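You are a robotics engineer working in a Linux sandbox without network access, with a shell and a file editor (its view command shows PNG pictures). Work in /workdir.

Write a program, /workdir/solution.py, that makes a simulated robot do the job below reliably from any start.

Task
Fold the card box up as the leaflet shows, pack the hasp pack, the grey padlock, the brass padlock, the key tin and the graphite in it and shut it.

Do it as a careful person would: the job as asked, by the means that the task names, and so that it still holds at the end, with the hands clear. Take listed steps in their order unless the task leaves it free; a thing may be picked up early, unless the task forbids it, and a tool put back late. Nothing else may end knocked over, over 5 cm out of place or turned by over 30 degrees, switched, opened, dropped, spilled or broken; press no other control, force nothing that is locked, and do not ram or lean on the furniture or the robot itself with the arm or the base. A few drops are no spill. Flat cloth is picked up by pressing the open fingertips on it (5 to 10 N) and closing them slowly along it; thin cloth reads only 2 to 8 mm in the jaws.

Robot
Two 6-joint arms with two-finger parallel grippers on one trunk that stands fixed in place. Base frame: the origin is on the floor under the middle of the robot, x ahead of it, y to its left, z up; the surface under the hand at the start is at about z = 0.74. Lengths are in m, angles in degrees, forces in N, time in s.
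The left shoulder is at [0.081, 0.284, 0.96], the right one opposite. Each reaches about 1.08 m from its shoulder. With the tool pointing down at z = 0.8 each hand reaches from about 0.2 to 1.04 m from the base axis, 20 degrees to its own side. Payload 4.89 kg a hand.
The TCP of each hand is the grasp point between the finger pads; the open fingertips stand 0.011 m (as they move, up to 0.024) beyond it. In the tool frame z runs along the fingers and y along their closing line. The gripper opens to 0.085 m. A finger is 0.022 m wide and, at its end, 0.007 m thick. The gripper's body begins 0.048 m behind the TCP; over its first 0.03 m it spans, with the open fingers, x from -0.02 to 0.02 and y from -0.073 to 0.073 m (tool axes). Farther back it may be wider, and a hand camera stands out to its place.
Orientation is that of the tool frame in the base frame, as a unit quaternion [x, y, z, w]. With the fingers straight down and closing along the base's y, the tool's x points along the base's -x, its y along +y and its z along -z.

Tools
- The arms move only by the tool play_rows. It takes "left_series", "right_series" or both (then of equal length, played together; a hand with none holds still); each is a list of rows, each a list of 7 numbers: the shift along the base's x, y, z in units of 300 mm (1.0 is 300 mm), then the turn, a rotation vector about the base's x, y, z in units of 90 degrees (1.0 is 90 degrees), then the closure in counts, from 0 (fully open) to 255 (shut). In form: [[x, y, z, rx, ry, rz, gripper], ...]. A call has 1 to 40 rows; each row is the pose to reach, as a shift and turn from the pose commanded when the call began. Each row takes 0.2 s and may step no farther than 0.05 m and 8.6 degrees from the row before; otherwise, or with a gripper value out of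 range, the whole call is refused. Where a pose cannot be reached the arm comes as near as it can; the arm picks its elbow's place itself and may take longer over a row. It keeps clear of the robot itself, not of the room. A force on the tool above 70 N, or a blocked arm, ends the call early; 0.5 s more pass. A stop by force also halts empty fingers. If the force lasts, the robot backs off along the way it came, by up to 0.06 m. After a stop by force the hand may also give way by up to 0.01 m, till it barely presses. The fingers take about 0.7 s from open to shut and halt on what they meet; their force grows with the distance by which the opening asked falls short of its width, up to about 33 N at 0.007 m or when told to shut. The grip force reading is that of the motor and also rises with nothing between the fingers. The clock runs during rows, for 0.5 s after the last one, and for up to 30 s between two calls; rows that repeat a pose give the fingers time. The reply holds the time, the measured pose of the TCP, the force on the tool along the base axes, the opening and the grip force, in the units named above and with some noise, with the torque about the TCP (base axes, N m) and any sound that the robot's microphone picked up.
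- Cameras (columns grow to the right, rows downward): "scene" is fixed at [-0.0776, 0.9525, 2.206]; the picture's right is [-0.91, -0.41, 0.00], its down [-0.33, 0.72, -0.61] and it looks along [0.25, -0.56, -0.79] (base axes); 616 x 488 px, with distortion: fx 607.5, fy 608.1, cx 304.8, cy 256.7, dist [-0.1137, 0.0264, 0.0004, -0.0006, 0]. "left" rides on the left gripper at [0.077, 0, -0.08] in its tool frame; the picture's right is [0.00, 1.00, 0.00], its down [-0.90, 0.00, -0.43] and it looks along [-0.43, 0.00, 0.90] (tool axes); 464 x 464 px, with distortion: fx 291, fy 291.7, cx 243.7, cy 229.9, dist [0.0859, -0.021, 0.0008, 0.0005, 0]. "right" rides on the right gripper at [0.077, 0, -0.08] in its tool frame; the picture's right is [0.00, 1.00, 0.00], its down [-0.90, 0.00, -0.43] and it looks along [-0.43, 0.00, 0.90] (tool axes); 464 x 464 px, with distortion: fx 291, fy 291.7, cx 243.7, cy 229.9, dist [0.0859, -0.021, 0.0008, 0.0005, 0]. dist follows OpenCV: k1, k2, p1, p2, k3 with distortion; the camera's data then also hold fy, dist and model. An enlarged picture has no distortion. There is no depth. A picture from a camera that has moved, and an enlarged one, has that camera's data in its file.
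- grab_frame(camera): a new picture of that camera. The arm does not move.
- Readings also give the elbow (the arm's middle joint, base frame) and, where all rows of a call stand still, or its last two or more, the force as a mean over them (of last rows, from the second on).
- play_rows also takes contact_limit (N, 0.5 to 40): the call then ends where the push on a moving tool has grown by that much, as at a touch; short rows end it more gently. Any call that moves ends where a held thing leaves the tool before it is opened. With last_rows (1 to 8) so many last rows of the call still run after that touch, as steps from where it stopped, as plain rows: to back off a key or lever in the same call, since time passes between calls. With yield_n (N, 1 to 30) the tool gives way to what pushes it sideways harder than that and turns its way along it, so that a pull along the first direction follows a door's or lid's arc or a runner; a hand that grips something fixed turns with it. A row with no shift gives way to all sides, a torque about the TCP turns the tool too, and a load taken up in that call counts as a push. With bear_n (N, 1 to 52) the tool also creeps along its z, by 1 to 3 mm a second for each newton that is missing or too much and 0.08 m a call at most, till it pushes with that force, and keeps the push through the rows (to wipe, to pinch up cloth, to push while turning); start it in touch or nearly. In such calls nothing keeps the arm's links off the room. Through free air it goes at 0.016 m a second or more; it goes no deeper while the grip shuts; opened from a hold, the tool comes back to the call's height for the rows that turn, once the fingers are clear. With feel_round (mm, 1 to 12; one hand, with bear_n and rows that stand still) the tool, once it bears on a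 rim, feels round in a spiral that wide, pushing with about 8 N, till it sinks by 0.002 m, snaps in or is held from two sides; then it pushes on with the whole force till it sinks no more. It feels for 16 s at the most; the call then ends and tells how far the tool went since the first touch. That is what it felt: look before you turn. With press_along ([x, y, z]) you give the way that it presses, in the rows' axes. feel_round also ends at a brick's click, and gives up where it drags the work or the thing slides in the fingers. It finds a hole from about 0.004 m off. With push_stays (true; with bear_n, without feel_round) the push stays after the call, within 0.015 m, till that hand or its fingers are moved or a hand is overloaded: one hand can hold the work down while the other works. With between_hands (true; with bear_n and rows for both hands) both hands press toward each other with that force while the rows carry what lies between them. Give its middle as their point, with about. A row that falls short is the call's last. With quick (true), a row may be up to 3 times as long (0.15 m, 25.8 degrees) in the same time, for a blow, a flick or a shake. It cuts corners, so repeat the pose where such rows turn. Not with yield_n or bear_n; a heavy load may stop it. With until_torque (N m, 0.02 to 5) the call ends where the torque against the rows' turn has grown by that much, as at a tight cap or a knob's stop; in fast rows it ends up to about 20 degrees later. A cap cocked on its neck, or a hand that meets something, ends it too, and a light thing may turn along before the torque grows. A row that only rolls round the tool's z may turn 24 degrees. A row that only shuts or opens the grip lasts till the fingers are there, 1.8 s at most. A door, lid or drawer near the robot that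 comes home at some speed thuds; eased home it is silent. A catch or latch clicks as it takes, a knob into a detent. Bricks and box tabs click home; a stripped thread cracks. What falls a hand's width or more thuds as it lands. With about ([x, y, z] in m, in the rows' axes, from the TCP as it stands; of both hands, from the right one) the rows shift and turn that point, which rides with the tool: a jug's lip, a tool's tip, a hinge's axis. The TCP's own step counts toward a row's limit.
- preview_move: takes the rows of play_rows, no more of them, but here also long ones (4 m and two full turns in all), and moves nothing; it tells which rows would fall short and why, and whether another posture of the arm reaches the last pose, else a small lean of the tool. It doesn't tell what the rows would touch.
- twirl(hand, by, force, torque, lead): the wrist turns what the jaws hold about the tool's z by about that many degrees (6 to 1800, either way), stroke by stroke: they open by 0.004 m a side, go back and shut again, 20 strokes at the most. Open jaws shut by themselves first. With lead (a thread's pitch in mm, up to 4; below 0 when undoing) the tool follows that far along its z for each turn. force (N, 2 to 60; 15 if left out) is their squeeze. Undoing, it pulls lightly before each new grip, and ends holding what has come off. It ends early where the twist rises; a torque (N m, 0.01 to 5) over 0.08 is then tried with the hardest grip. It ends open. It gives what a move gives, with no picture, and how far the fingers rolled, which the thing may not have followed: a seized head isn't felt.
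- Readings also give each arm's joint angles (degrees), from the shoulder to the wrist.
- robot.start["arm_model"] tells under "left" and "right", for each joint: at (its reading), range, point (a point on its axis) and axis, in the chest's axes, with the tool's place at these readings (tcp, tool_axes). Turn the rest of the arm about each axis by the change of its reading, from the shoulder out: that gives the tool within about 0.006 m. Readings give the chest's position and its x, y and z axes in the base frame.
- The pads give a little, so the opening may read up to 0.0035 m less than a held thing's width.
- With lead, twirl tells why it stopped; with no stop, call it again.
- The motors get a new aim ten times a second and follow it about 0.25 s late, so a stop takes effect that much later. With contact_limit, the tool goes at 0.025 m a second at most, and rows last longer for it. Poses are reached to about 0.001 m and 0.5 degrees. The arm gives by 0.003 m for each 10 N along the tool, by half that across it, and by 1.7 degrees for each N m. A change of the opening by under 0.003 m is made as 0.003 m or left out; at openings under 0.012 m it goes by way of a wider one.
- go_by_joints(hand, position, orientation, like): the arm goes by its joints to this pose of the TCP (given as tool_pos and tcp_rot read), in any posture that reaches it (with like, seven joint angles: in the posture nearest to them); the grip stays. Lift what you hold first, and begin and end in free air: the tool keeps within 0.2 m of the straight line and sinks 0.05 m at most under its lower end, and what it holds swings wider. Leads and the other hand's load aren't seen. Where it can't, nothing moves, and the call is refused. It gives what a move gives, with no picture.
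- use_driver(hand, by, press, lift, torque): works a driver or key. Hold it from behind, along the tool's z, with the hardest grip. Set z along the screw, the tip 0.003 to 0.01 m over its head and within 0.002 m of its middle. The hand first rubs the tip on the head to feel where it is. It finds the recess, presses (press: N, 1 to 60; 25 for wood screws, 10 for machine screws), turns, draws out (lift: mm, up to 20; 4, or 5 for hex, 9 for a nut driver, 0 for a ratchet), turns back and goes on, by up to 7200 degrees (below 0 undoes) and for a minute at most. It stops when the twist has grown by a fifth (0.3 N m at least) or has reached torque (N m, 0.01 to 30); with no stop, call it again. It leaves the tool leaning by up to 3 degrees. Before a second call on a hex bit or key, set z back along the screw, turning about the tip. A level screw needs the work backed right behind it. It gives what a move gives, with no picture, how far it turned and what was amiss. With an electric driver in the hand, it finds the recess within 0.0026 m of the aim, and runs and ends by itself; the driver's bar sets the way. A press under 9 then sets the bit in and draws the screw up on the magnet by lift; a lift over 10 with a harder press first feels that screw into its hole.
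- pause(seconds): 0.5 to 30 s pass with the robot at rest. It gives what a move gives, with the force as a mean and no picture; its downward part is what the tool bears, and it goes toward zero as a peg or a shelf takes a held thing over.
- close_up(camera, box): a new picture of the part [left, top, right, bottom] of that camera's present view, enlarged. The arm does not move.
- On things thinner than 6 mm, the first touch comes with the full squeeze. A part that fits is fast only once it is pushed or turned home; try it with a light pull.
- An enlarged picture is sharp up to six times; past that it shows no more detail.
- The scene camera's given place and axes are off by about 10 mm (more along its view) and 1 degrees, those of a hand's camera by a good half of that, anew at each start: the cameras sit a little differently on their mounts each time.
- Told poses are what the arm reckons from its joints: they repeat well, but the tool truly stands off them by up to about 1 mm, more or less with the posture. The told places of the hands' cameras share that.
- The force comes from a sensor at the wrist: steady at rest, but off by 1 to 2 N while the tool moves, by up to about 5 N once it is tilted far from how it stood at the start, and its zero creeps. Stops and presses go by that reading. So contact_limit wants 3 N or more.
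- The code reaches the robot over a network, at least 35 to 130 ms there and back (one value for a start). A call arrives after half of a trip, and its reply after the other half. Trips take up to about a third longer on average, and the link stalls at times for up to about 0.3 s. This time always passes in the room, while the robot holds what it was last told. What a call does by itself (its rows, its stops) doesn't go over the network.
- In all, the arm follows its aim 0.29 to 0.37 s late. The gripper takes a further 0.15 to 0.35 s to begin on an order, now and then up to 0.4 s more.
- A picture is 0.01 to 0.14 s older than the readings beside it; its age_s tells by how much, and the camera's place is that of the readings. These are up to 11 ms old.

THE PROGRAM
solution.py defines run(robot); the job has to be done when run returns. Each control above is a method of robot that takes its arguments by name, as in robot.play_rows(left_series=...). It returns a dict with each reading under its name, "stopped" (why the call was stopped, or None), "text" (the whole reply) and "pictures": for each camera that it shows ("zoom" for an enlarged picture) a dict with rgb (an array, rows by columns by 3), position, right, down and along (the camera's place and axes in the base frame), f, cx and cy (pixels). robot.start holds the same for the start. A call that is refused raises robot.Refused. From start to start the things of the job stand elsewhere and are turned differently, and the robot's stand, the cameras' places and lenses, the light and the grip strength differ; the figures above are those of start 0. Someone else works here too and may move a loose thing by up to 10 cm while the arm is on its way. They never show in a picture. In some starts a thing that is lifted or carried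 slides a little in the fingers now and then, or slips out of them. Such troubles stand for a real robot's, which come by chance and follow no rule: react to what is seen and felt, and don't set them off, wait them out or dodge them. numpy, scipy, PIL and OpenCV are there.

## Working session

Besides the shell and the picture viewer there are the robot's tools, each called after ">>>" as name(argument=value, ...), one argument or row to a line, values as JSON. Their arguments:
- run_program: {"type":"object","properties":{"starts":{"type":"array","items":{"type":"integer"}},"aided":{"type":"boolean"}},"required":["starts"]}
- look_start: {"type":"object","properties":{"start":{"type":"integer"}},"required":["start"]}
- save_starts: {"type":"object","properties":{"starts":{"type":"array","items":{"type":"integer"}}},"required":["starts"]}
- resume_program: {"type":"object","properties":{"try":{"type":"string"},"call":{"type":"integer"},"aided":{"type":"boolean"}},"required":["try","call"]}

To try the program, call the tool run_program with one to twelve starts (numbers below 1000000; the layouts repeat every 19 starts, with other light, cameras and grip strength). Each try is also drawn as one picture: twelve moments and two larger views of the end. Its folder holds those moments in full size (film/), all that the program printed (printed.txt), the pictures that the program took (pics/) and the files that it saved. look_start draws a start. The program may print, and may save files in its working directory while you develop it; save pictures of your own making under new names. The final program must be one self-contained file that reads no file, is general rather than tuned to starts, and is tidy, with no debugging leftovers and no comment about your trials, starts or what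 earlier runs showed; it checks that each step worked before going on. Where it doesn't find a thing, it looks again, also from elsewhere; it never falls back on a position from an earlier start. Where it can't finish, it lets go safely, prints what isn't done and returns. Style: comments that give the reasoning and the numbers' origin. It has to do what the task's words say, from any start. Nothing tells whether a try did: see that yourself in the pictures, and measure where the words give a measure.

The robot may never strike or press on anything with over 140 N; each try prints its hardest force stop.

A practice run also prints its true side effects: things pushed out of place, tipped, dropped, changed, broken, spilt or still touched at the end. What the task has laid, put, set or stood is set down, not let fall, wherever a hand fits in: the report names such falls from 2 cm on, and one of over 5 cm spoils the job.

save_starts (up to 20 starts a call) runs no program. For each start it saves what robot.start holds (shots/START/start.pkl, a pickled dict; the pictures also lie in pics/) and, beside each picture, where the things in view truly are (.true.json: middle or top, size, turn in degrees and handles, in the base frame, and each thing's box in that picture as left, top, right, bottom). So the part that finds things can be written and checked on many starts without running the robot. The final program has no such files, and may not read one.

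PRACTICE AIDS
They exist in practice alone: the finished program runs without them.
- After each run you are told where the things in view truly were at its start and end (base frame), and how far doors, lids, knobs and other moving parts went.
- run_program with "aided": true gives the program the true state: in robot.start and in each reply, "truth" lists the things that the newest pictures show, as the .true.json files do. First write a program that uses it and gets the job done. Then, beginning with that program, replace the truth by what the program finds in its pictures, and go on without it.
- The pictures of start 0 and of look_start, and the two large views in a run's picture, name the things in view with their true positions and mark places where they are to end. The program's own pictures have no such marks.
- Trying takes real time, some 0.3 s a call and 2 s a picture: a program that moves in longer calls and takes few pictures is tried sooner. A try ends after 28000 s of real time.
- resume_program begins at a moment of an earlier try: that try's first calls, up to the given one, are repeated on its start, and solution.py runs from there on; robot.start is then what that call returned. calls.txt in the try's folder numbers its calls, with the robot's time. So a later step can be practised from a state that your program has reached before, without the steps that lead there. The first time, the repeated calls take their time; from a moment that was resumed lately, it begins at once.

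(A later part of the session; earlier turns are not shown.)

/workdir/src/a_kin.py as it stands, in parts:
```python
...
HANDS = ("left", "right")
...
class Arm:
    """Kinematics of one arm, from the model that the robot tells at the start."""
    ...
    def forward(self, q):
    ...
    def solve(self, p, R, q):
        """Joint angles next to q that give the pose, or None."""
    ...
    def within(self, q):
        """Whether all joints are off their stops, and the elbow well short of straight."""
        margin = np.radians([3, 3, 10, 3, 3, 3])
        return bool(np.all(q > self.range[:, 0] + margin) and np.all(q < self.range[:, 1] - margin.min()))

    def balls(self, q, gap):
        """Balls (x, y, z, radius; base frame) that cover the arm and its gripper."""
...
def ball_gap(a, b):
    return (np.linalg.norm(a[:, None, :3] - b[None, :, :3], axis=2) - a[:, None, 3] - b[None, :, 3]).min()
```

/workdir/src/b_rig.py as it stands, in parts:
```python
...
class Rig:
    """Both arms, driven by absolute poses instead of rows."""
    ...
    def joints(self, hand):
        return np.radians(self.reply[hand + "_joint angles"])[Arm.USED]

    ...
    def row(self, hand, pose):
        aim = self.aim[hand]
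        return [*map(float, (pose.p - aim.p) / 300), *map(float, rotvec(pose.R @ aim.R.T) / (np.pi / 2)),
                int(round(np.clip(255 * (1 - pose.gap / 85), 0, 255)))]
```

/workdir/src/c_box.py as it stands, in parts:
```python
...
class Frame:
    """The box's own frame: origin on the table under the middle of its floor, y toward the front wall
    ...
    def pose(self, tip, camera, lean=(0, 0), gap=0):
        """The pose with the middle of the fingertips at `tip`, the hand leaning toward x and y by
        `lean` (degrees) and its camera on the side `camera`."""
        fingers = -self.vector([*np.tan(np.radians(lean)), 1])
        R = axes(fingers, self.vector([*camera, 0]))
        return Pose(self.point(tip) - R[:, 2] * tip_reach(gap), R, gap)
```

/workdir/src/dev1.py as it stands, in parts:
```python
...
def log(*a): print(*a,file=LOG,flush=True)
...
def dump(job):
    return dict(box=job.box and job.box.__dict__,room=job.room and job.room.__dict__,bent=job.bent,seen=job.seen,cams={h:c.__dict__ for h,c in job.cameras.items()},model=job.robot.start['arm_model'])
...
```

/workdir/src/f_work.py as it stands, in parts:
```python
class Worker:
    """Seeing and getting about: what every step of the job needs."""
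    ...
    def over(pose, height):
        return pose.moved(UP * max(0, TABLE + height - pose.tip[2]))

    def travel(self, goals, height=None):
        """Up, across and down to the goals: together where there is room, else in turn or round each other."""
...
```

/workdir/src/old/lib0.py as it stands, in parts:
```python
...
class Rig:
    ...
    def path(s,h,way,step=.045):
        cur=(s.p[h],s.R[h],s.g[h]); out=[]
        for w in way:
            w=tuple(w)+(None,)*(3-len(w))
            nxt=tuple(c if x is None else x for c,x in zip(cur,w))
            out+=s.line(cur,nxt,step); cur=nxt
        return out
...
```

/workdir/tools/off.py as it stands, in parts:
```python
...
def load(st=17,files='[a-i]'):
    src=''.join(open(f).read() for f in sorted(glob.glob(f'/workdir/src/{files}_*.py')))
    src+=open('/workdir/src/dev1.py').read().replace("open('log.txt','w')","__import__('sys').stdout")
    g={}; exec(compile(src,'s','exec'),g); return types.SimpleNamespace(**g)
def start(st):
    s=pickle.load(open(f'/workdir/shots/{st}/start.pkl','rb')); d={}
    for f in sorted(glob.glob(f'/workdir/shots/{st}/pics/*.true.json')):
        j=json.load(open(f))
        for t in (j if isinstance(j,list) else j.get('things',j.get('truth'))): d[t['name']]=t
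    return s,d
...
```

```bash
cd /workdir && cat src/dev1.py tools/build.py tools/mock.py tools/lg.py tools/ed.py tools/ov.py tools/off.py src/hook_trace.py; cat /tmp/t5.py; nproc; ls runs | tail -30
```

```text
# ---------------- dev harness ----------------
import pickle, time, base64, traceback, zlib
np.set_printoptions(precision=1,suppress=True,linewidth=200)
LOG=open('log.txt','w')
def log(*a): print(*a,file=LOG,flush=True)
def true_frame(d):
    ps=[];ls=[]
    L={'card box front wall':(0,89),'card box back wall':(0,-89),'card box left side':(101.3,0),'card box right side':(-101.3,0)}
    for n,l in L.items():
        if n in d: ps.append(d[n]['pivot'][:2]); ls.append(l)
    if 'card box' in d: ps.append(d['card box']['centre'][:2]); ls.append((0,0))
    if 'card box lid' in d and 'card box back wall' in d and abs(d['card box back wall']['now'])<3:
        ps.append(d['card box lid']['pivot'][:2]); ls.append((0,-138.4))
        if abs(d['card box lid']['now'])<3: ps.append(d['card box lid']['centre'][:2]); ls.append((0,-222.7))
    if len(ps)<2: return None
    P=np.array(ps)@[1,1j]*1000; Lc=np.array(ls)@[1,1j]
    r=np.sum((P-P.mean())*np.conj(Lc-Lc.mean())); r/=abs(r); o=P.mean()-r*Lc.mean()
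    return Frame(o.real,o.imag,np.angle(r)+np.pi/2)
class Proxy:
    def __init__(s,r):
        s.r=r; s.n=0; s.start=dict(r.start); s.Refused=r.Refused; s.truth={}; s.pics=0; s.kept={}
    def __getattr__(s,k):
        def f(**kw):
            t=getattr(s.r,k)(**kw); s.n+=1
            if k!='grab_frame':
                s.truth={}
                if t.get('stopped'): log('   STOP',t['stopped'][:200])
                if t.get('heard'): log('   HEARD',t['heard'])
            else:
                s.truth.update({x['name']:x for x in t.get('truth') or []})
                s.kept[s.n]=(kw['camera'],{k:v for k,v in t['pictures'][kw['camera']].items() if k!='rgb'},t.get('truth'),s.job.box and dict(s.job.box.__dict__),dict(s.job.bent),s.job.rig.opening(kw['camera']))
            return t
        return f
SHORT={'lid':'lid','lid flap':'tuck'}
def angles(job):
    out=[]; known=job.__dict__.setdefault('known',{})
    for n,t in job.robot.truth.items():
        if n.startswith('card box') and 'now' in t:
            m=n[9:]; m=SHORT.get(m) or ''.join(w[0] for w in m.split())
            if abs(t['now']-known.get(m,0))>1.5: out.append(f"{m}={t['now']:.0f}"); known[m]=t['now']
    return ' '.join(out)
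def compare(job):
    B=true_frame(job.robot.truth)
    if B is not None:
        log(f"   [{job.rig.reply['clock']:.0f}s #{job.robot.n}] true at",job.box.local(B.origin)[:2],'%.1f'%((np.degrees(B.heading-job.box.heading)+180)%360-180),angles(job))
def show(job,tag,cam):
    g=job.rig
    if SHOW: job.robot.grab_frame(camera=cam)
    log(f"   [{g.reply['clock']:.0f}s #{job.robot.n}]",tag,'FL',job.box.axes@g.force('left'),'FR',job.box.axes@g.force('right'),angles(job))
def compare_item(job,item,found):
    t=job.robot.truth.get(item.name); s=''
    if t and found:
        a=np.radians(t['yaw']+(90 if item.shackle else 0)); c=np.array(t['centre'][:2])*1000-ray(a)*item.shackle/2
        per=360 if item.shackle else 180; e=found[0][:2]-c
        s='err %.1f %.1f %.0f tilt %s'%(e@ray(a),e@ray(a+np.pi/2),0 if item.disc else (np.degrees(found[1]-a)+per/2)%per-per/2,t.get('tilt'))
    log(f'   #{job.robot.n} spot',item.name,found and (job.box.local(found[0]),round(found[2],2)),s)
Worker.compare,Worker.show,Worker.compare_item=compare,show,compare_item
def dump(job):
    return dict(box=job.box and job.box.__dict__,room=job.room and job.room.__dict__,bent=job.bent,seen=job.seen,cams={h:c.__dict__ for h,c in job.cameras.items()},model=job.robot.start['arm_model'])
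def restore(job,st):
    job.box=Frame.__new__(Frame); job.box.__dict__.update(st['box']); job.room=Room.__new__(Room); job.room.__dict__.update(st['room'])
    job.bent,job.seen=dict(st['bent']),dict(st['seen'])
    for h,c in st['cams'].items(): job.cameras[h].__dict__.update(c)
    job.front,job.back=HANDS[::-1] if job.box.mirrored else HANDS
    job.rig.obstacles.append(lambda balls: (job.room.from_leaflet(balls[:, :3]) - balls[:, 3]).min())
def run(robot):
    global print
    robot=Proxy(robot); first=0; t0=time.time()
    print=lambda *a,file=None,flush=None: LOG.write(' '.join(map(str,a))+'\n') and LOG.flush()
    if STATE:
        st=pickle.loads(zlib.decompress(base64.b64decode(STATE))); first=st['step']; robot.n=st['call']
        robot.start={**robot.pause(seconds=0.5),'arm_model':st['model']}
    job=robot.job=Packer(robot)
    if STATE: restore(job,st)
    try:
        for k,(name,step) in list(enumerate(job.steps()))[first:LAST]:
            pickle.dump({**dump(job),'step':k,'call':robot.n},open(f'state{k}.pkl','wb'))
            log(f"== {k} {name} #{robot.n} {job.rig.reply['clock']:.0f}s real {time.time()-t0:.0f}")
            HOOK(job,k)
            step()
        log('DONE',job.rig.reply['clock'],round(time.time()-t0))
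    except Exception:
        log('FAILED',traceback.format_exc()[-700:])
    pickle.dump(robot.kept,open('kept.pkl','wb'))
    job.stand_clear()
def HOOK(job,k): pass
TRACE=False
"""build.py [final] [show] [keep] [last=N] [resume=RUN:STEP] [hook=file]"""
import sys,pickle,glob,base64,zlib
o=dict((a.split('=')+[1])[:2] for a in sys.argv[1:])
src=''.join(open(f).read() for f in sorted(glob.glob('/workdir/src/[a-i]_*.py')))
if 'final' in o:
    src=''.join(l for l in src.splitlines(True) if not l.rstrip().endswith('# dev'))
else:
    src+=open('/workdir/src/dev1.py').read(); state=None
    if 'resume' in o:
        r,k=o['resume'].split(':'); b=open(f'/workdir/runs/{r}/state{k}.pkl','rb').read()
        state=base64.b64encode(zlib.compress(b)).decode(); print('resume',r,'call',pickle.loads(b)['call'])
    src+=f"SHOW={'show' in o}\nKEEP={'keep' in o}\nLAST={int(o.get('last',99))}\nSTATE={state!r}\n"
    if 'hook' in o: src+=open(o['hook']).read()
compile(src,'s','exec')
open('/workdir/solution.py','w').write(src); print(len(src.splitlines()),'lines')
import sys,time,traceback; sys.path.insert(0,'/workdir/tools')
from off import *
from scipy.spatial.transform import Rotation as Ro
S=load(); G=S.Rig.move.__globals__
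LINES=[]
G['log']=lambda *a: LINES.append(' '.join(map(str,a))); G['SHOW']=False; G['lid_angle']=lambda *a:92
G['print']=lambda *a: LINES.append('PRINT '+' '.join(map(str,a[1:]))+' @'+'>'.join(f.name for f in traceback.extract_tb(sys.exc_info()[2])[1:]))
class Fake:
    def __init__(s,st):
        s.start=start(st)[0]; s.r={k:v for k,v in s.start.items() if k!='pictures'}; s.r['stopped']=None; s.n=0; s.truth={}
        chest=np.array(s.start['chest position'])*1000
        s.arms={h:S.Arm(s.start['arm_model'][h],chest) for h in S.HANDS}; s.minR={h:999 for h in S.HANDS}; s.pics=0
    def play_rows(s,**k):
        s.n+=1; s.r=dict(s.r)
        for h in S.HANDS:
            rows=k.get(h+'_series')
            if not rows: continue
            assert 1<=len(rows)<=40
            p0=np.array(s.r[h+'_tool_pos'])*1000; R0=Ro.from_quat(s.r[h+'_tcp_rot']).as_matrix(); q=np.radians(s.r[h+'_joint angles'])[S.Arm.USED]
            last=np.zeros(6)
            for r in rows:
                r=np.array(r); assert np.linalg.norm(r[:3]-last[:3])*300<=50,'long row'
                assert (Ro.from_rotvec(r[3:6]*np.pi/2)*Ro.from_rotvec(last[3:]*np.pi/2).inv()).magnitude()<=np.radians(8.6),'turn'
                last=r[:6]; p=p0+r[:3]*300; R=S.turn(r[3:6]*np.pi/2)@R0; q=s.arms[h].solve(p,R,q)
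                if p[2]+R[2,2]*S.tip_reach(85*(1-r[6]/255))<750: s.minR[h]=min(s.minR[h],np.linalg.norm(p[:2]-s.arms[h].points[0,:2]))
            j=np.zeros(7); j[S.Arm.USED]=np.degrees(q)
            s.r.update({h+'_tool_pos':p/1000,h+'_tcp_rot':Ro.from_matrix(R).as_quat(),h+'_joint angles':j,h+'_finger_gap':.085*(1-r[6]/255),h+'_contact_force':[0,0,45 if 'bear_n' in k else 0],h+'_gripper_force':20})
            n=len(rows)
        s.r['clock']+=.2*n+.6; s.r['heard']='click, click'
        return s.r
    def pause(s,seconds): s.r['clock']+=seconds; return s.r
class Mock(S.Packer):
    def snap(s,h): s.robot.pics+=1
    def survey(s):
        B,R,M=cached(S,s.st); s.overview(0); s.box=B; s.front,s.back=S.HANDS[::-1] if B.mirrored else S.HANDS
        s.rig.obstacles.append(lambda b:(R.from_leaflet(b[:,:3])-b[:,3]).min()); s.room=R
        for away,hh,side,tilt in ((230,410,1,0),(110,410,-1,20),(170,200,-1,20)):
            try: s.views_from({h:s.eye(B.point((0,-77+e*away,0)),hh,B.vector((0,e*side,0)),tilt) for h,e in ((s.front,1),(s.back,-1))},290)
            except S.Trouble as e: LINES.append('PRINT survey %s %s'%(away,e))
        s.views_from(s.look_poses(),285)
    def look(s,*l):
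        s.views_from(s.look_poses())
        for n in l if s.acted else ():
            if 'side' in n: s.bent[n]=86
            if 'wing' in n: s.bent[n]=93
    acted=True
    def stand_clear(s): raise RuntimeError('retry')
    def make_out(s,v,l=()): return True
    def in_place(s): s.robot.pics+=2; return True
    def pry(s,hand,at,length,*a):
        out=S.unit(at(1,0).p-at(0,0).p); f=s.rig.force; c=[0]
        def force(h): c[0]+=1; return out*15*(c[0]>2)
        s.rig.force=force; super().pry(hand,at,length,*a); s.rig.force=f; return 0
    def spot(s,item,view,near,reach,least=0):
        if np.linalg.norm(s.box.local(s.ground(near))[:2])<110:
            v=s.box.vector([*item.along,0]); s.seen[item.name]=s.box.point([*item.place,3]),np.arctan2(v[1],v[0]); return True
        t=s.d[item.name]; a=np.radians(t['yaw']+(90 if item.shackle else 0))
        s.seen[item.name]=np.array([*(np.array(t['centre'][:2])*1000-S.ray(a)*item.shackle/2),751]),a; return True
    def holds(s,item): return True
def one(st):
    j=Mock(Fake(st)); j.st=st; j.d=survey(st)[1]; t0=time.time(); out=[]
    for name,step in j.steps():
        LINES.clear()
        try: step()
        except Exception as e: out.append(f'  {name}: FAIL '+(str(e) if isinstance(e,S.Trouble) else '' if isinstance(e,RuntimeError) else traceback.format_exc()[-600:])); bad=1
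        else: bad=0
        rooms=[int(l.split()[-1]) for l in LINES if '!! room' in l]
        if rooms: out.append(f'  {name}: room {min(rooms)}')
        out+=['  '+name+': '+l for l in dict.fromkeys(LINES) if l.startswith('PRINT')]
        if 'v' in sys.argv: out+=[l for l in dict.fromkeys(LINES) if 'goal' in l or 'raised 8' in l or 'raised 7' in l][:2]
        if bad: break
    print(st,'clock %.0f calls %d pics %d cpu %.0f'%(j.robot.r['clock'],j.robot.n,j.robot.pics,time.time()-t0),'minR',{h:round(v) for h,v in j.robot.minR.items()},*['\n'+o for o in out],flush=True)
if __name__=='__main__':
    from multiprocessing import Pool
    Pool(2).map(one,[int(a) for a in sys.argv[1:] if a.isdigit()] or range(19),1)
import sys,re
run=sys.argv[1]; a,b=(int(x) for x in (sys.argv[2:4]+['0','99'][len(sys.argv[2:4]):])); on=False; n=0
for l in open(f'/workdir/runs/{run}/log.txt'):
    if l.startswith('=='): on=a<=int(l.split()[1])<=b
    l=re.sub(r'np\.\w+\(([^)]*)\)',r'\1',l.rstrip()); l=l.replace('; the commanded pose is now the measured one','').replace('(the readings are from after the stop)','')
    if 'left the tool' in l and 'row 3' in l: continue
    if 'q' in sys.argv and re.match(r'\s+(glance|look|goal|table|hold|side room)',l): continue
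    if on: print(l[:170]); n+=1
    if n>=int(sys.argv[4] if len(sys.argv)>4 else 80): break
def sub(f,a,b):
    f='/workdir/src/'+f; s=open(f).read(); assert s.count(a)==1,(f,s.count(a),a); open(f,'w').write(s.replace(a,b))
def between(f,a,b,new):
    f='/workdir/src/'+f; s=open(f).read(); assert s.count(a)==1,(f,s.count(a),a); i=s.index(a); j=s.index(b,i) if b else len(s); open(f,'w').write(s[:i]+new+s[j:])
"""ov.py RUN call... : program pictures with the believed box drawn in -> v/o.png"""
import sys,glob,pickle; sys.path.insert(0,'/workdir/tools')
from off import *
import cv2
S=load()
def views(run):
    k=pickle.load(open(f'/workdir/runs/{run}/kept.pkl','rb'))
    st=pickle.load(open(sorted(glob.glob(f'/workdir/runs/{run}/state*.pkl'),key=lambda f:int(f.split('state')[-1][:-4]))[-1],'rb'))
    M={h:S.Camera() for h in S.HANDS}
    for h,c in st['cams'].items(): M[h].__dict__.update(c)
    files={}
    for f in glob.glob(f'/workdir/runs/{run}/pics/*.json'):
        if 'true' in f: continue
        j=json.load(open(f))
        if 'age_s' in j: files[(tuple(j['position']),round(j['age_s'],3))]=f[:-5]+'.png'
    def get(n,gap=85):
        cam,data,truth,box,bent,gap=(*k[n],gap)[:6]
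        f=files[(tuple(float(x) for x in data['position']),round(data['age_s'],3))]
        B=None
        if box: B=S.Frame.__new__(S.Frame); B.__dict__.update(box)
        return S.View({**data,'rgb':cv2.imread(f)[:,:,::-1]},M[cam],gap),B,dict(bent),{t['name']:t for t in truth or []}
    return k,get
def draw(v,B,bent,on=True):
    im=np.ascontiguousarray(v.picture['rgb'][:,:,::-1])
    if on:
        for p in S.folded(bent).values():
            rim=np.linspace(p[1],np.roll(p[1],-1,0),6).transpose(1,0,2).reshape(-1,3)
            cv2.polylines(im,[np.round(v.pixels(B.point(rim))*16).astype(np.int32)],True,(255,0,0),1,cv2.LINE_AA,4)
    return im
def montage(ims,cols=3):
    ims=ims+[ims[0]*0]*(-len(ims)%cols if len(ims)>cols else 0)
    cv2.imwrite('/workdir/v/o.png',np.vstack([np.hstack(ims[i:i+cols]) for i in range(0,len(ims),cols)]))
if __name__=='__main__':
    k,get=views(sys.argv[1]); ims=[]
    for a in sys.argv[2:]:
        if not a.isdigit(): continue
        v,B,bent,_=get(int(a)); im=draw(v,B,bent,'raw' not in sys.argv); cv2.putText(im,a+k[int(a)][0][0],(5,20),0,.7,(0,0,255),2); ims.append(im)
    montage(ims,2 if len(ims)==4 else 3)
import pickle,glob,json,numpy as np,types,sys
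def load(st=17,files='[a-i]'):
    src=''.join(open(f).read() for f in sorted(glob.glob(f'/workdir/src/{files}_*.py')))
    src+=open('/workdir/src/dev1.py').read().replace("open('log.txt','w')","__import__('sys').stdout")
    g={}; exec(compile(src,'s','exec'),g); return types.SimpleNamespace(**g)
def start(st):
    s=pickle.load(open(f'/workdir/shots/{st}/start.pkl','rb')); d={}
    for f in sorted(glob.glob(f'/workdir/shots/{st}/pics/*.true.json')):
        j=json.load(open(f))
        for t in (j if isinstance(j,list) else j.get('things',j.get('truth'))): d[t['name']]=t
    return s,d
def survey(st):
    f=glob.glob(f'/workdir/runs/04[012]_start{st}/data.pkl')[0]
    D=pickle.load(open(f,'rb')); d={}
    for x in D[::-1]:
        for t in x[3] or []: d[t['name']]=t
    return D,{**start(st)[1],**d}
def world(S,st):
    D,d=survey(st); M={h:S.Camera() for h in S.HANDS}
    V=[S.View(p,M[h]) for tag,h,p,_ in D if tag in('over','cal')]
    B=S.search_box(V[1::-1],S.Frame(500,-150,0),{},180); B=S.Frame(*B.origin[:2],B.heading)
    B=S.fit_box(V,B,{},calibrate=True)[0]
    for h in M: M[h].gains[:]=np.mean([v.cast(B) for v in V[2:] if v.mount is M[h].mount],0)
    V=[S.View(p,M[h]) for tag,h,p,_ in D if tag in('over','cal')]
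    return B,S.Room(V+[S.View(start(st)[0]['pictures'][h],M[h]) for h in M]),M,D,d
def cached(S,st):
    b,r=pickle.load(open('/workdir/v/worlds.pkl','rb'))[st]
    B=S.Frame.__new__(S.Frame); B.__dict__.update(b); R=S.Room.__new__(S.Room); R.__dict__.update(r)
    M={h:S.Camera() for h in S.HANDS}
    for h,c in pickle.load(open('/workdir/v/cams.pkl','rb'))[st].items(): M[h].__dict__.update(c)
    return B,R,M
def HOOK(job,k):
    go=job.rig.go
    def traced(ways,**o):
        h=job.front
        if list(ways)==[h] and job.rig.aim[h].tip[2]<TABLE+90 and len(ways[h])<12:
            for i,p in enumerate(ways[h]):
                go({h:[p]},**{**o,'rest':o.get('rest',0) if i==len(ways[h])-1 else 0})
                job.show(f"gap {job.rig.opening(h):.0f} tip {job.box.local(job.rig.measured(h).tip)[1:]}",h)
        else: go(ways,**o)
    job.rig.go=traced
    job.repeat=lambda act,done,tries=1: Worker.repeat(job,act,done,1)
import sys; sys.path.insert(0,'/workdir/tools')
sys.argv=sys.argv[:1]+['v']+sys.argv[1:]
from mock import *
mv=S.Rig.move
NAMES=['upper']*8+['elbow']*3+['fore']*12+['w1']*5+['w2']*5+['w3']*3+['body']*5+['cam']*3+['cable']+(['pad']*3+['link']*4+['knuckle']*3)*2
def move(self,ways,step=45,**o):
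    ob=self.obstacles; r=min(self.clearance([ways],step)); self.obstacles=[]; ra=min(self.clearance([ways],step)); self.obstacles=ob
    if r<14:
        what='leaflet'
        if ra==r:
            state=self.state(); best=(99,)
            for row in zip(*[[(h, x) for x in rows] for h, rows in self.plan(ways, step, state).items()]):
                state.update(row); a,b=(self.arms[h].balls(state[h][1],state[h][0].gap) for h in S.HANDS)
                D=np.linalg.norm(a[:,None,:3]-b[None,:,:3],axis=2)-a[:,None,3]-b[None,:,3]; i,j=np.unravel_index(D.argmin(),D.shape)
                if D.min()<best[0]: best=(D.min(),NAMES[i],np.round(a[i,:3]),NAMES[j],np.round(b[j,:3]))
            what=best[1:]
        j=[f for f in traceback.extract_stack() if f.filename=='s']
        if 'lock' not in [f.name for f in j]: print('  room %.0f'%r,what,list(ways),'>'.join(f.name for f in j[1:]),[np.round(w[-1].tip) for w in ways.values()])
    return mv(self,ways,step,**o)
S.Rig.move=move
for st in map(int,sys.argv[2:]): one(st)
2
041_start15
041_start2
041_start3
041_start4
041_start5
041_start7
041_start8
042_start16
042_start17
042_start18
043_start0
043_start14
043_start17
043_start6
044_start0
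044_start14
044_start17
044_start9
045_start14
046_start14
047_start0
047_start10
047_start11
047_start14
047_start16
047_start5
047_start6
047_start9
048_start6
049_start14
```

```bash
cd /workdir && ls runs/049_start14 | head -30; grep -n "reach" runs/049_start14/log.txt | cut -c1-420 | head -5; tail -3 runs/049_start14/calls.txt | cut -c1-300; grep -l "out of reach" runs/04*/calls.txt; grep -h "goal" runs/047_*/log.txt | cut -c1-120
```

```text
calls.txt
film
film.png
kept.pkl
log.txt
pics
printed.txt
solution.py
state1.pkl
12:       ['right hand out of reach, approached as far as the arm can: row 4 (row 4: the arm would meet the other arm; short by 0.005 m and 0.0 degrees)', "right joints allow a turn about the tool's z of: [0.0, -50.0]"]
14:       ["right hand out of reach, approached as far as the arm can: row 1 (row 1: the arm would meet the robot's body; short by 0.0 m and 0.0 degrees)", "right joints allow a turn about the tool's z of: [0.0, -50.0]"]
16:       ["right hand out of reach, approached as far as the arm can: row 2 (row 2: the arm would meet the robot's body; short by 0.0 m and 0.0 degrees)", "right joints allow a turn about the tool's z of: [290.0, -50.0]"]
62 119.6 s play_rows
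63 119.7 s grab_frame
64 119.8 s grab_frame
   goal [ 410. -120.  740.] 90 move [-29.8  74.7   0. ] cost 710 41
   goal [450. -80. 740.] 82 move [37.4 38.1  0. ] cost 449 43
   goal [ 460. -220.  740.] 90 move [ 28.5 -18.7   0. ] cost 478 26
   goal [ 490. -140.  740.] 82 move [31.3 75.3  0. ] cost 667 22
   goal [ 470. -180.  740.] 90 move [30.2 51.4  0. ] cost 1452 12
   goal [ 500. -160.  740.] 90 move [28.4 18.2  0. ] cost 162 0
   goal [ 450. -360.  740.] -86 move [  25.8 -149.2    0. ] cost 822 30
   goal [ 460. -220.  740.] 90 move [71.9 11.1  0. ] cost 1219 21
   goal [ 510. -160.  740.] 78 move [46.9 56.6  0. ] cost 677 21
   goal [ 560. -180.  740.] 90 move [ 0.3 96.   0. ] cost 842 71
   goal [ 560. -140.  740.] 90 move [-4.8 36.8  0. ] cost 223 21
   goal [ 500. -260.  740.] 90 move [34.2  4.8  0. ] cost 2306 15
   goal [ 490. -200.  740.] 90 move [-14.4 -47.7   0. ] cost 961 9
   goal [ 500. -160.  740.] 90 move [ 9.3 39.4  0. ] cost 234 0
```

```bash
cd /workdir && cat > src/hook_prev.py <<'EOF'
def run(robot):
    rig=Rig(robot); W=Worker(robot); W.rig=rig; rng=np.random.default_rng(1); out=[]
    def stance(B,kind):
        front,back=HANDS[::-1] if B.mirrored else HANDS
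        d=1 if front=='left' else -1
        if kind=='side': return {'left':B.pose((-160,35*d,5),(0,d)),'right':B.pose((38,-50*d,5),(0,-d),(0,-18*d),50)}
        if kind=='wing': return {'left':B.pose((-148,-235+30*d,5),(0,d)),'right':B.pose((25,-232-53*d,5),(0,-d),(0,-20*d),50)}
        if kind=='fear': return {front:B.pose((-134,126,16),(0,1),gap=12),back:B.pose((0,-60,5),(0,-1),(0,-20),60)}
        if kind=='bear': return {back:B.pose((-134,-126,16),(0,-1),gap=12),front:B.pose((0,35,5),(0,1),(0,20),60)}
    for mirrored in (False,True):
      for kind in ('side','wing','fear','bear'):
        B0=Frame(560,-300 if mirrored else -150,np.radians(-90 if mirrored else 90))
        try: W.travel({h:W.over(p,200) for h,p in stance(B0,kind).items()},280)
        except Trouble as e: log('travel',e); continue
        n=0
        for _ in range(600):
            B=Frame(rng.uniform(380,520),rng.uniform(-400,-200) if mirrored else rng.uniform(-300,-40),np.radians((-90 if mirrored else 90)+rng.uniform(-20,20)))
            g=stance(B,kind)
            q={h:rig.arms[h].solve(g[h].p,g[h].R,rig.joints(h)) for h in g}
            if any(v is None for v in q.values()): continue
            gap=ball_gap(*[rig.arms[h].balls(q[h],g[h].gap) for h in HANDS])
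            ok=all(rig.arms[h].within(q[h]) for h in g)
            if ok and not -25<gap<45 and rng.random()>0.05: continue
            if not ok and rng.random()>0.15: continue
            r=robot.preview_move(**{h+'_series':[rig.row(h,g[h])] for h in g})
            out.append((mirrored,kind,B.origin,B.heading,q,{h:g[h].gap for h in g},gap,ok,r['text'])); n+=1
            if n>=45: break
    pickle.dump((out,robot.start['arm_model'],robot.start['chest position']),open('prev.pkl','wb'))
EOF
python3 tools/build.py hook=src/hook_prev.py
```

```text
1719 lines
```

>>> run_program(
  starts=[14],
  aided=true,
)

```text
start 14: the program ran to its end; ended at 57 s after 336 calls; force stops 0; side effects: none; picture: runs/050_start14/film.png
truly, at the start (base frame, m): card box middle [0.425, -0.21, 0.741], turned -7.0 degrees; hasp pack middle [0.577, 0.237, 0.76], turned 83.0 degrees; card box inside top [0.425, -0.208, 0.743], turned -7.0 degrees; grey padlock middle [0.671, 0.304, 0.76], turned 83.0 degrees; brass padlock middle [0.662, 0.216, 0.759], turned 83.0 degrees; key tin middle [0.556, 0.343, 0.76], turned 83.0 degrees; graphite middle [0.508, 0.253, 0.76], turned 83.0 degrees; box leaflet middle [0.721, -0.2, 0.873], turned -87.0 degrees; card box right back ear middle [0.565, -0.114, 0.741], turned to 0.0 degrees (shut 90.0, open 0.0); card box right side middle [0.55, -0.226, 0.741], turned to 0.0 degrees (shut 90.0, open 0.0); card box right lid wing middle [0.569, -0.001, 0.741], turned to 0.0 degrees (shut 90.0, open 0.0); card box right front ear middle [0.535, -0.34, 0.741], turned to -0.0 degrees (shut 90.0, open 0.0); card box back wall middle [0.44, -0.097, 0.741], turned to -0.0 degrees (shut 90.0, open 0.0); shed set board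 middle [0.593, 0.273, 0.745], turned 83.0 degrees; card box lid middle [0.454, 0.011, 0.741], turned to 0.0 degrees (shut 90.0, open 0.0); card box front wall middle [0.411, -0.323, 0.741], turned to -0.0 degrees (shut 90.0, open 0.0)
truly, at the end (base frame, m): card box middle [0.425, -0.21, 0.741], turned -7.0 degrees; hasp pack middle [0.577, 0.237, 0.76], turned 83.0 degrees; card box inside top [0.425, -0.208, 0.743], turned -7.0 degrees; grey padlock middle [0.671, 0.304, 0.76], turned 83.0 degrees; brass padlock middle [0.662, 0.216, 0.759], turned 83.0 degrees; key tin middle [0.556, 0.343, 0.76], turned 83.0 degrees; graphite middle [0.508, 0.253, 0.76], turned 83.0 degrees; card box right front ear middle [0.535, -0.34, 0.741], turned to -0.0 degrees (shut 90.0, open 0.0); card box back wall middle [0.44, -0.097, 0.741], turned to -0.0 degrees (shut 90.0, open 0.0); card box right side middle [0.55, -0.226, 0.741], turned to 0.0 degrees (shut 90.0, open 0.0); box leaflet middle [0.721, -0.2, 0.873], turned -87.0 degrees; card box left side middle [0.3, -0.194, 0.741], turned to 0.0 degrees (shut 90.0, open 0.0); card box front wall middle [0.411, -0.323, 0.741], turned to -0.0 degrees (shut 90.0, open 0.0); card box wall top middle [0.407, -0.35, 0.741], turned to -0.0 degrees (shut 90.0, open 0.0); card box left back ear middle [0.315, -0.081, 0.741], turned to 0.0 degrees (shut 90.0, open 0.0); card box right back ear middle [0.565, -0.114, 0.741], turned to 0.0 degrees (shut 90.0, open 0.0)
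truly, parts that move: card box right back ear turns from 90 (shut) to 0 (open) degrees: 0 at the start, 0 to 0 on the way, 0 at the end; card box right side turns from 90 (shut) to 0 (open) degrees: 0 at the start, 0 to 0 on the way, 0 at the end; card box right lid wing turns from 90 (shut) to 0 (open) degrees: 0 at the start, 0 to 0 on the way, 0 at the end; card box right front ear turns from 90 (shut) to 0 (open) degrees: -0 at the start, -0 to -0 on the way, -0 at the end; card box back wall turns from 90 (shut) to 0 (open) degrees: -0 at the start, -0 to -0 on the way, -0 at the end; card box lid turns from 90 (shut) to 0 (open) degrees: 0 at the start, 0 to 0 on the way, 0 at the end; card box front wall turns from 90 (shut) to 0 (open) degrees: -0 at the start, -0 to -0 on the way, -0 at the end; card box left back ear turns from 90 (shut) to 0 (open) degrees: 0 at the start, 0 to 0 on the way, 0 at the end
```

```bash
cd /workdir && cat > /tmp/p1.py <<'EOF'
import sys; sys.path.insert(0,'/workdir/tools')
from off import *
import re,collections
S=load()
out,model,chest=pickle.load(open('/workdir/runs/050_start14/prev.pkl','rb'))
arms={h:S.Arm(model[h],np.array(chest)*1000) for h in S.HANDS}
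NAMES=np.array(['upper']*8+['elbow']*3+['fore']*12+['w1']*5+['w2']*5+['w3']*3+['body']*5+['cam']*3+['cable']+(['pad']*3+['link']*4+['knuckle']*3)*2)
print(out[0][-1][:500])
rows=[]
for m,kind,o,hd,q,gaps,gap,ok,text in out:
    a,b=(arms[h].balls(q[h],gaps[h]) for h in S.HANDS)
    D=np.linalg.norm(a[:,None,:3]-b[None,:,:3],axis=2)-a[:,None,3]-b[None,:,3]; i,j=np.unravel_index(D.argmin(),D.shape)
    why=tuple(sorted(set(re.findall(r"meet the other arm|meet the robot's body|joint|too far",text))))
    rows.append((m,kind,ok,why,NAMES[i],NAMES[j],gap))
c=collections.defaultdict(list)
for r in rows: c[r[:6]].append(round(r[6]))
for k in sorted(c): print(*k,len(c[k]),min(c[k]),max(c[k]))
EOF
python3 /tmp/p1.py
```

```text
every row is in reach
False bear False ("meet the robot's body",) cable cable 23 130 130
False bear True () cable cable 21 130 130
False bear True ("meet the robot's body",) cable cable 1 130 130
False fear True () cable cable 16 147 148
False fear True () w3 upper 10 22 143
False side True () link link 6 116 116
False side True () w2 upper 2 21 44
False side True () w3 upper 21 17 83
False side True () w3 w2 11 70 107
False side True ('meet the other arm',) w2 upper 2 1 14
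False side True ('meet the other arm',) w3 upper 3 2 8
False wing False ('meet the other arm', "meet the robot's body") w2 upper 1 22 22
False wing True () w2 upper 12 14 46
False wing True () w2 w2 8 39 44
False wing True () w3 upper 2 31 43
False wing True ('meet the other arm',) w1 upper 2 8 14
False wing True ('meet the other arm',) w2 upper 20 -65 18
True bear True () cable cable 8 130 130
True bear True () w2 upper 2 22 115
True bear True () w3 upper 21 16 108
True bear True () w3 w2 3 119 125
True bear True ('meet the other arm',) w2 upper 2 -7 1
True bear True ('meet the other arm',) w3 upper 9 -22 16
True fear False ("meet the robot's body",) cable cable 29 147 148
True fear False ("meet the robot's body",) elbow elbow 2 137 138
True fear True () cable cable 14 147 148
True side True () link link 1 116 116
True side True () w1 upper 1 39 39
True side True () w2 upper 15 18 43
True side True () w3 upper 14 14 70
True side True ('meet the other arm',) w1 upper 1 10 10
True side True ('meet the other arm',) w2 upper 10 -35 11
True side True ('meet the other arm',) w3 upper 3 -3 15
True wing True () cable link 21 103 103
True wing True () w3 w2 4 77 94
True wing True ("meet the robot's body",) cable link 1 103 103
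True wing True ("meet the robot's body",) w3 upper 3 33 44
True wing True ("meet the robot's body",) w3 w2 2 70 96
```

```bash
cd /workdir && cat >> /tmp/p1.py <<'EOF'
print()
for m,kind,o,hd,q,gaps,gap,ok,text in out:
    if (m,kind)==(True,'wing') and ('body' in text or gap<100) or (ok and 'body' in text): print(kind,o[:2].round(),round(np.degrees(hd)),'L',np.degrees(q['left']).round(),'R',np.degrees(q['right']).round(),text[:110])
for key in ((False,'bear'),(True,'fear')):
    L=sorted((round(np.degrees(q['right'][2]),1),round(np.linalg.norm(arms['right'].forward(q['right'])[0][:2]-arms['right'].base)),'body' in text) for m,kind,o,hd,q,gaps,gap,ok,text in out if (m,kind)==key)
    i=[k for k,l in enumerate(L) if l[2]][0]; print(L[i-3:i+4])
print(np.degrees(arms['right'].range).round(), arms['left'].base, arms['right'].base)
EOF
python3 /tmp/p1.py | tail -22
```

```text
True wing True ("meet the robot's body",) w3 upper 3 33 44
True wing True ("meet the robot's body",) w3 w2 2 70 96

bear [ 461. -299.] 90 L [ 45.  50.  84. 148.  76. -43.] R [ -31.   -3.  160.  157.   90. -122.] right hand would fall short: row 1 (row 1: the arm would meet the robot's body; short by 0.005 m and 0.0 degre
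wing [ 487. -265.] -71 L [ 52.  27. 120. 147.  90. -19.] R [ 14.  26. 126. 151.  70. -94.] every row is in reach
wing [ 480. -318.] -80 L [ 52.  29. 115. 145.  90. -28.] R [  8.  25. 129. 153.  70. -92.] every row is in reach
wing [ 418. -397.] -71 L [ 66.  36. 102. 138.  90.  -5.] R [  -3.   14.  145.  151.   72. -114.] left hand would fall short: row 1 (row 1: the arm would meet the robot's body; short by 0.009 m and 1.0 degree
wing [ 393. -365.] -70 L [ 67.  33. 108. 141.  90.  -4.] R [   2.   14.  147.  154.   71. -108.] left hand would fall short: row 1 (row 1: the arm would meet the robot's body; short by 0.026 m and 1.0 degree
wing [ 388. -239.] -75 L [ 58.  21. 131. 152.  90. -17.] R [ 21.  22. 136. 161.  70. -83.] left hand would fall short: row 1 (row 1: the arm would meet the robot's body; short by 0.018 m and 1.0 degree
wing [ 406. -259.] -71 L [ 60.  24. 125. 149.  90. -10.] R [ 18.  21. 137. 157.  70. -91.] left hand would fall short: row 1 (row 1: the arm would meet the robot's body; short by 0.018 m and 1.0 degree
wing [ 488. -320.] -72 L [ 55.  31. 112. 143.  90. -17.] R [   8.   24.  130.  150.   70. -101.] every row is in reach
wing [ 420. -349.] -71 L [ 63.  32. 110. 142.  90.  -7.] R [   5.   17.  142.  154.   71. -105.] left hand would fall short: row 1 (row 1: the arm would meet the robot's body; short by 0.007 m and 0.0 degree
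wing [ 389. -368.] -71 L [ 67.  33. 108. 141.  90.  -5.] R [   2.   14.  147.  155.   71. -108.] left hand would fall short: row 1 (row 1: the arm would meet the robot's body; short by 0.026 m and 1.0 degree
wing [ 479. -311.] -70 L [ 57.  30. 113. 144.  90. -14.] R [   9.   23.  131.  150.   70. -101.] every row is in reach
[(np.float64(155.8), 295, False), (np.float64(156.9), 288, False), (np.float64(158.0), 281, False), (np.float64(160.0), 267, True), (np.float64(161.3), 259, True), (np.float64(161.3), 259, True), (np.float64(161.4), 259, True)]
[(np.float64(159.4), 271, False), (np.float64(159.5), 271, False), (np.float64(159.8), 269, False), (np.float64(161.6), 257, True), (np.float64(163.0), 248, True), (np.float64(163.1), 247, True), (np.float64(163.2), 246, True)]
[[-170.  170.]
 [ -95.  112.]
 [   2.  164.]
 [ -66.  273.]
 [-170.  170.]
 [-175.  175.]] [ 60.1 420.1] [  60.1 -419.9]
```

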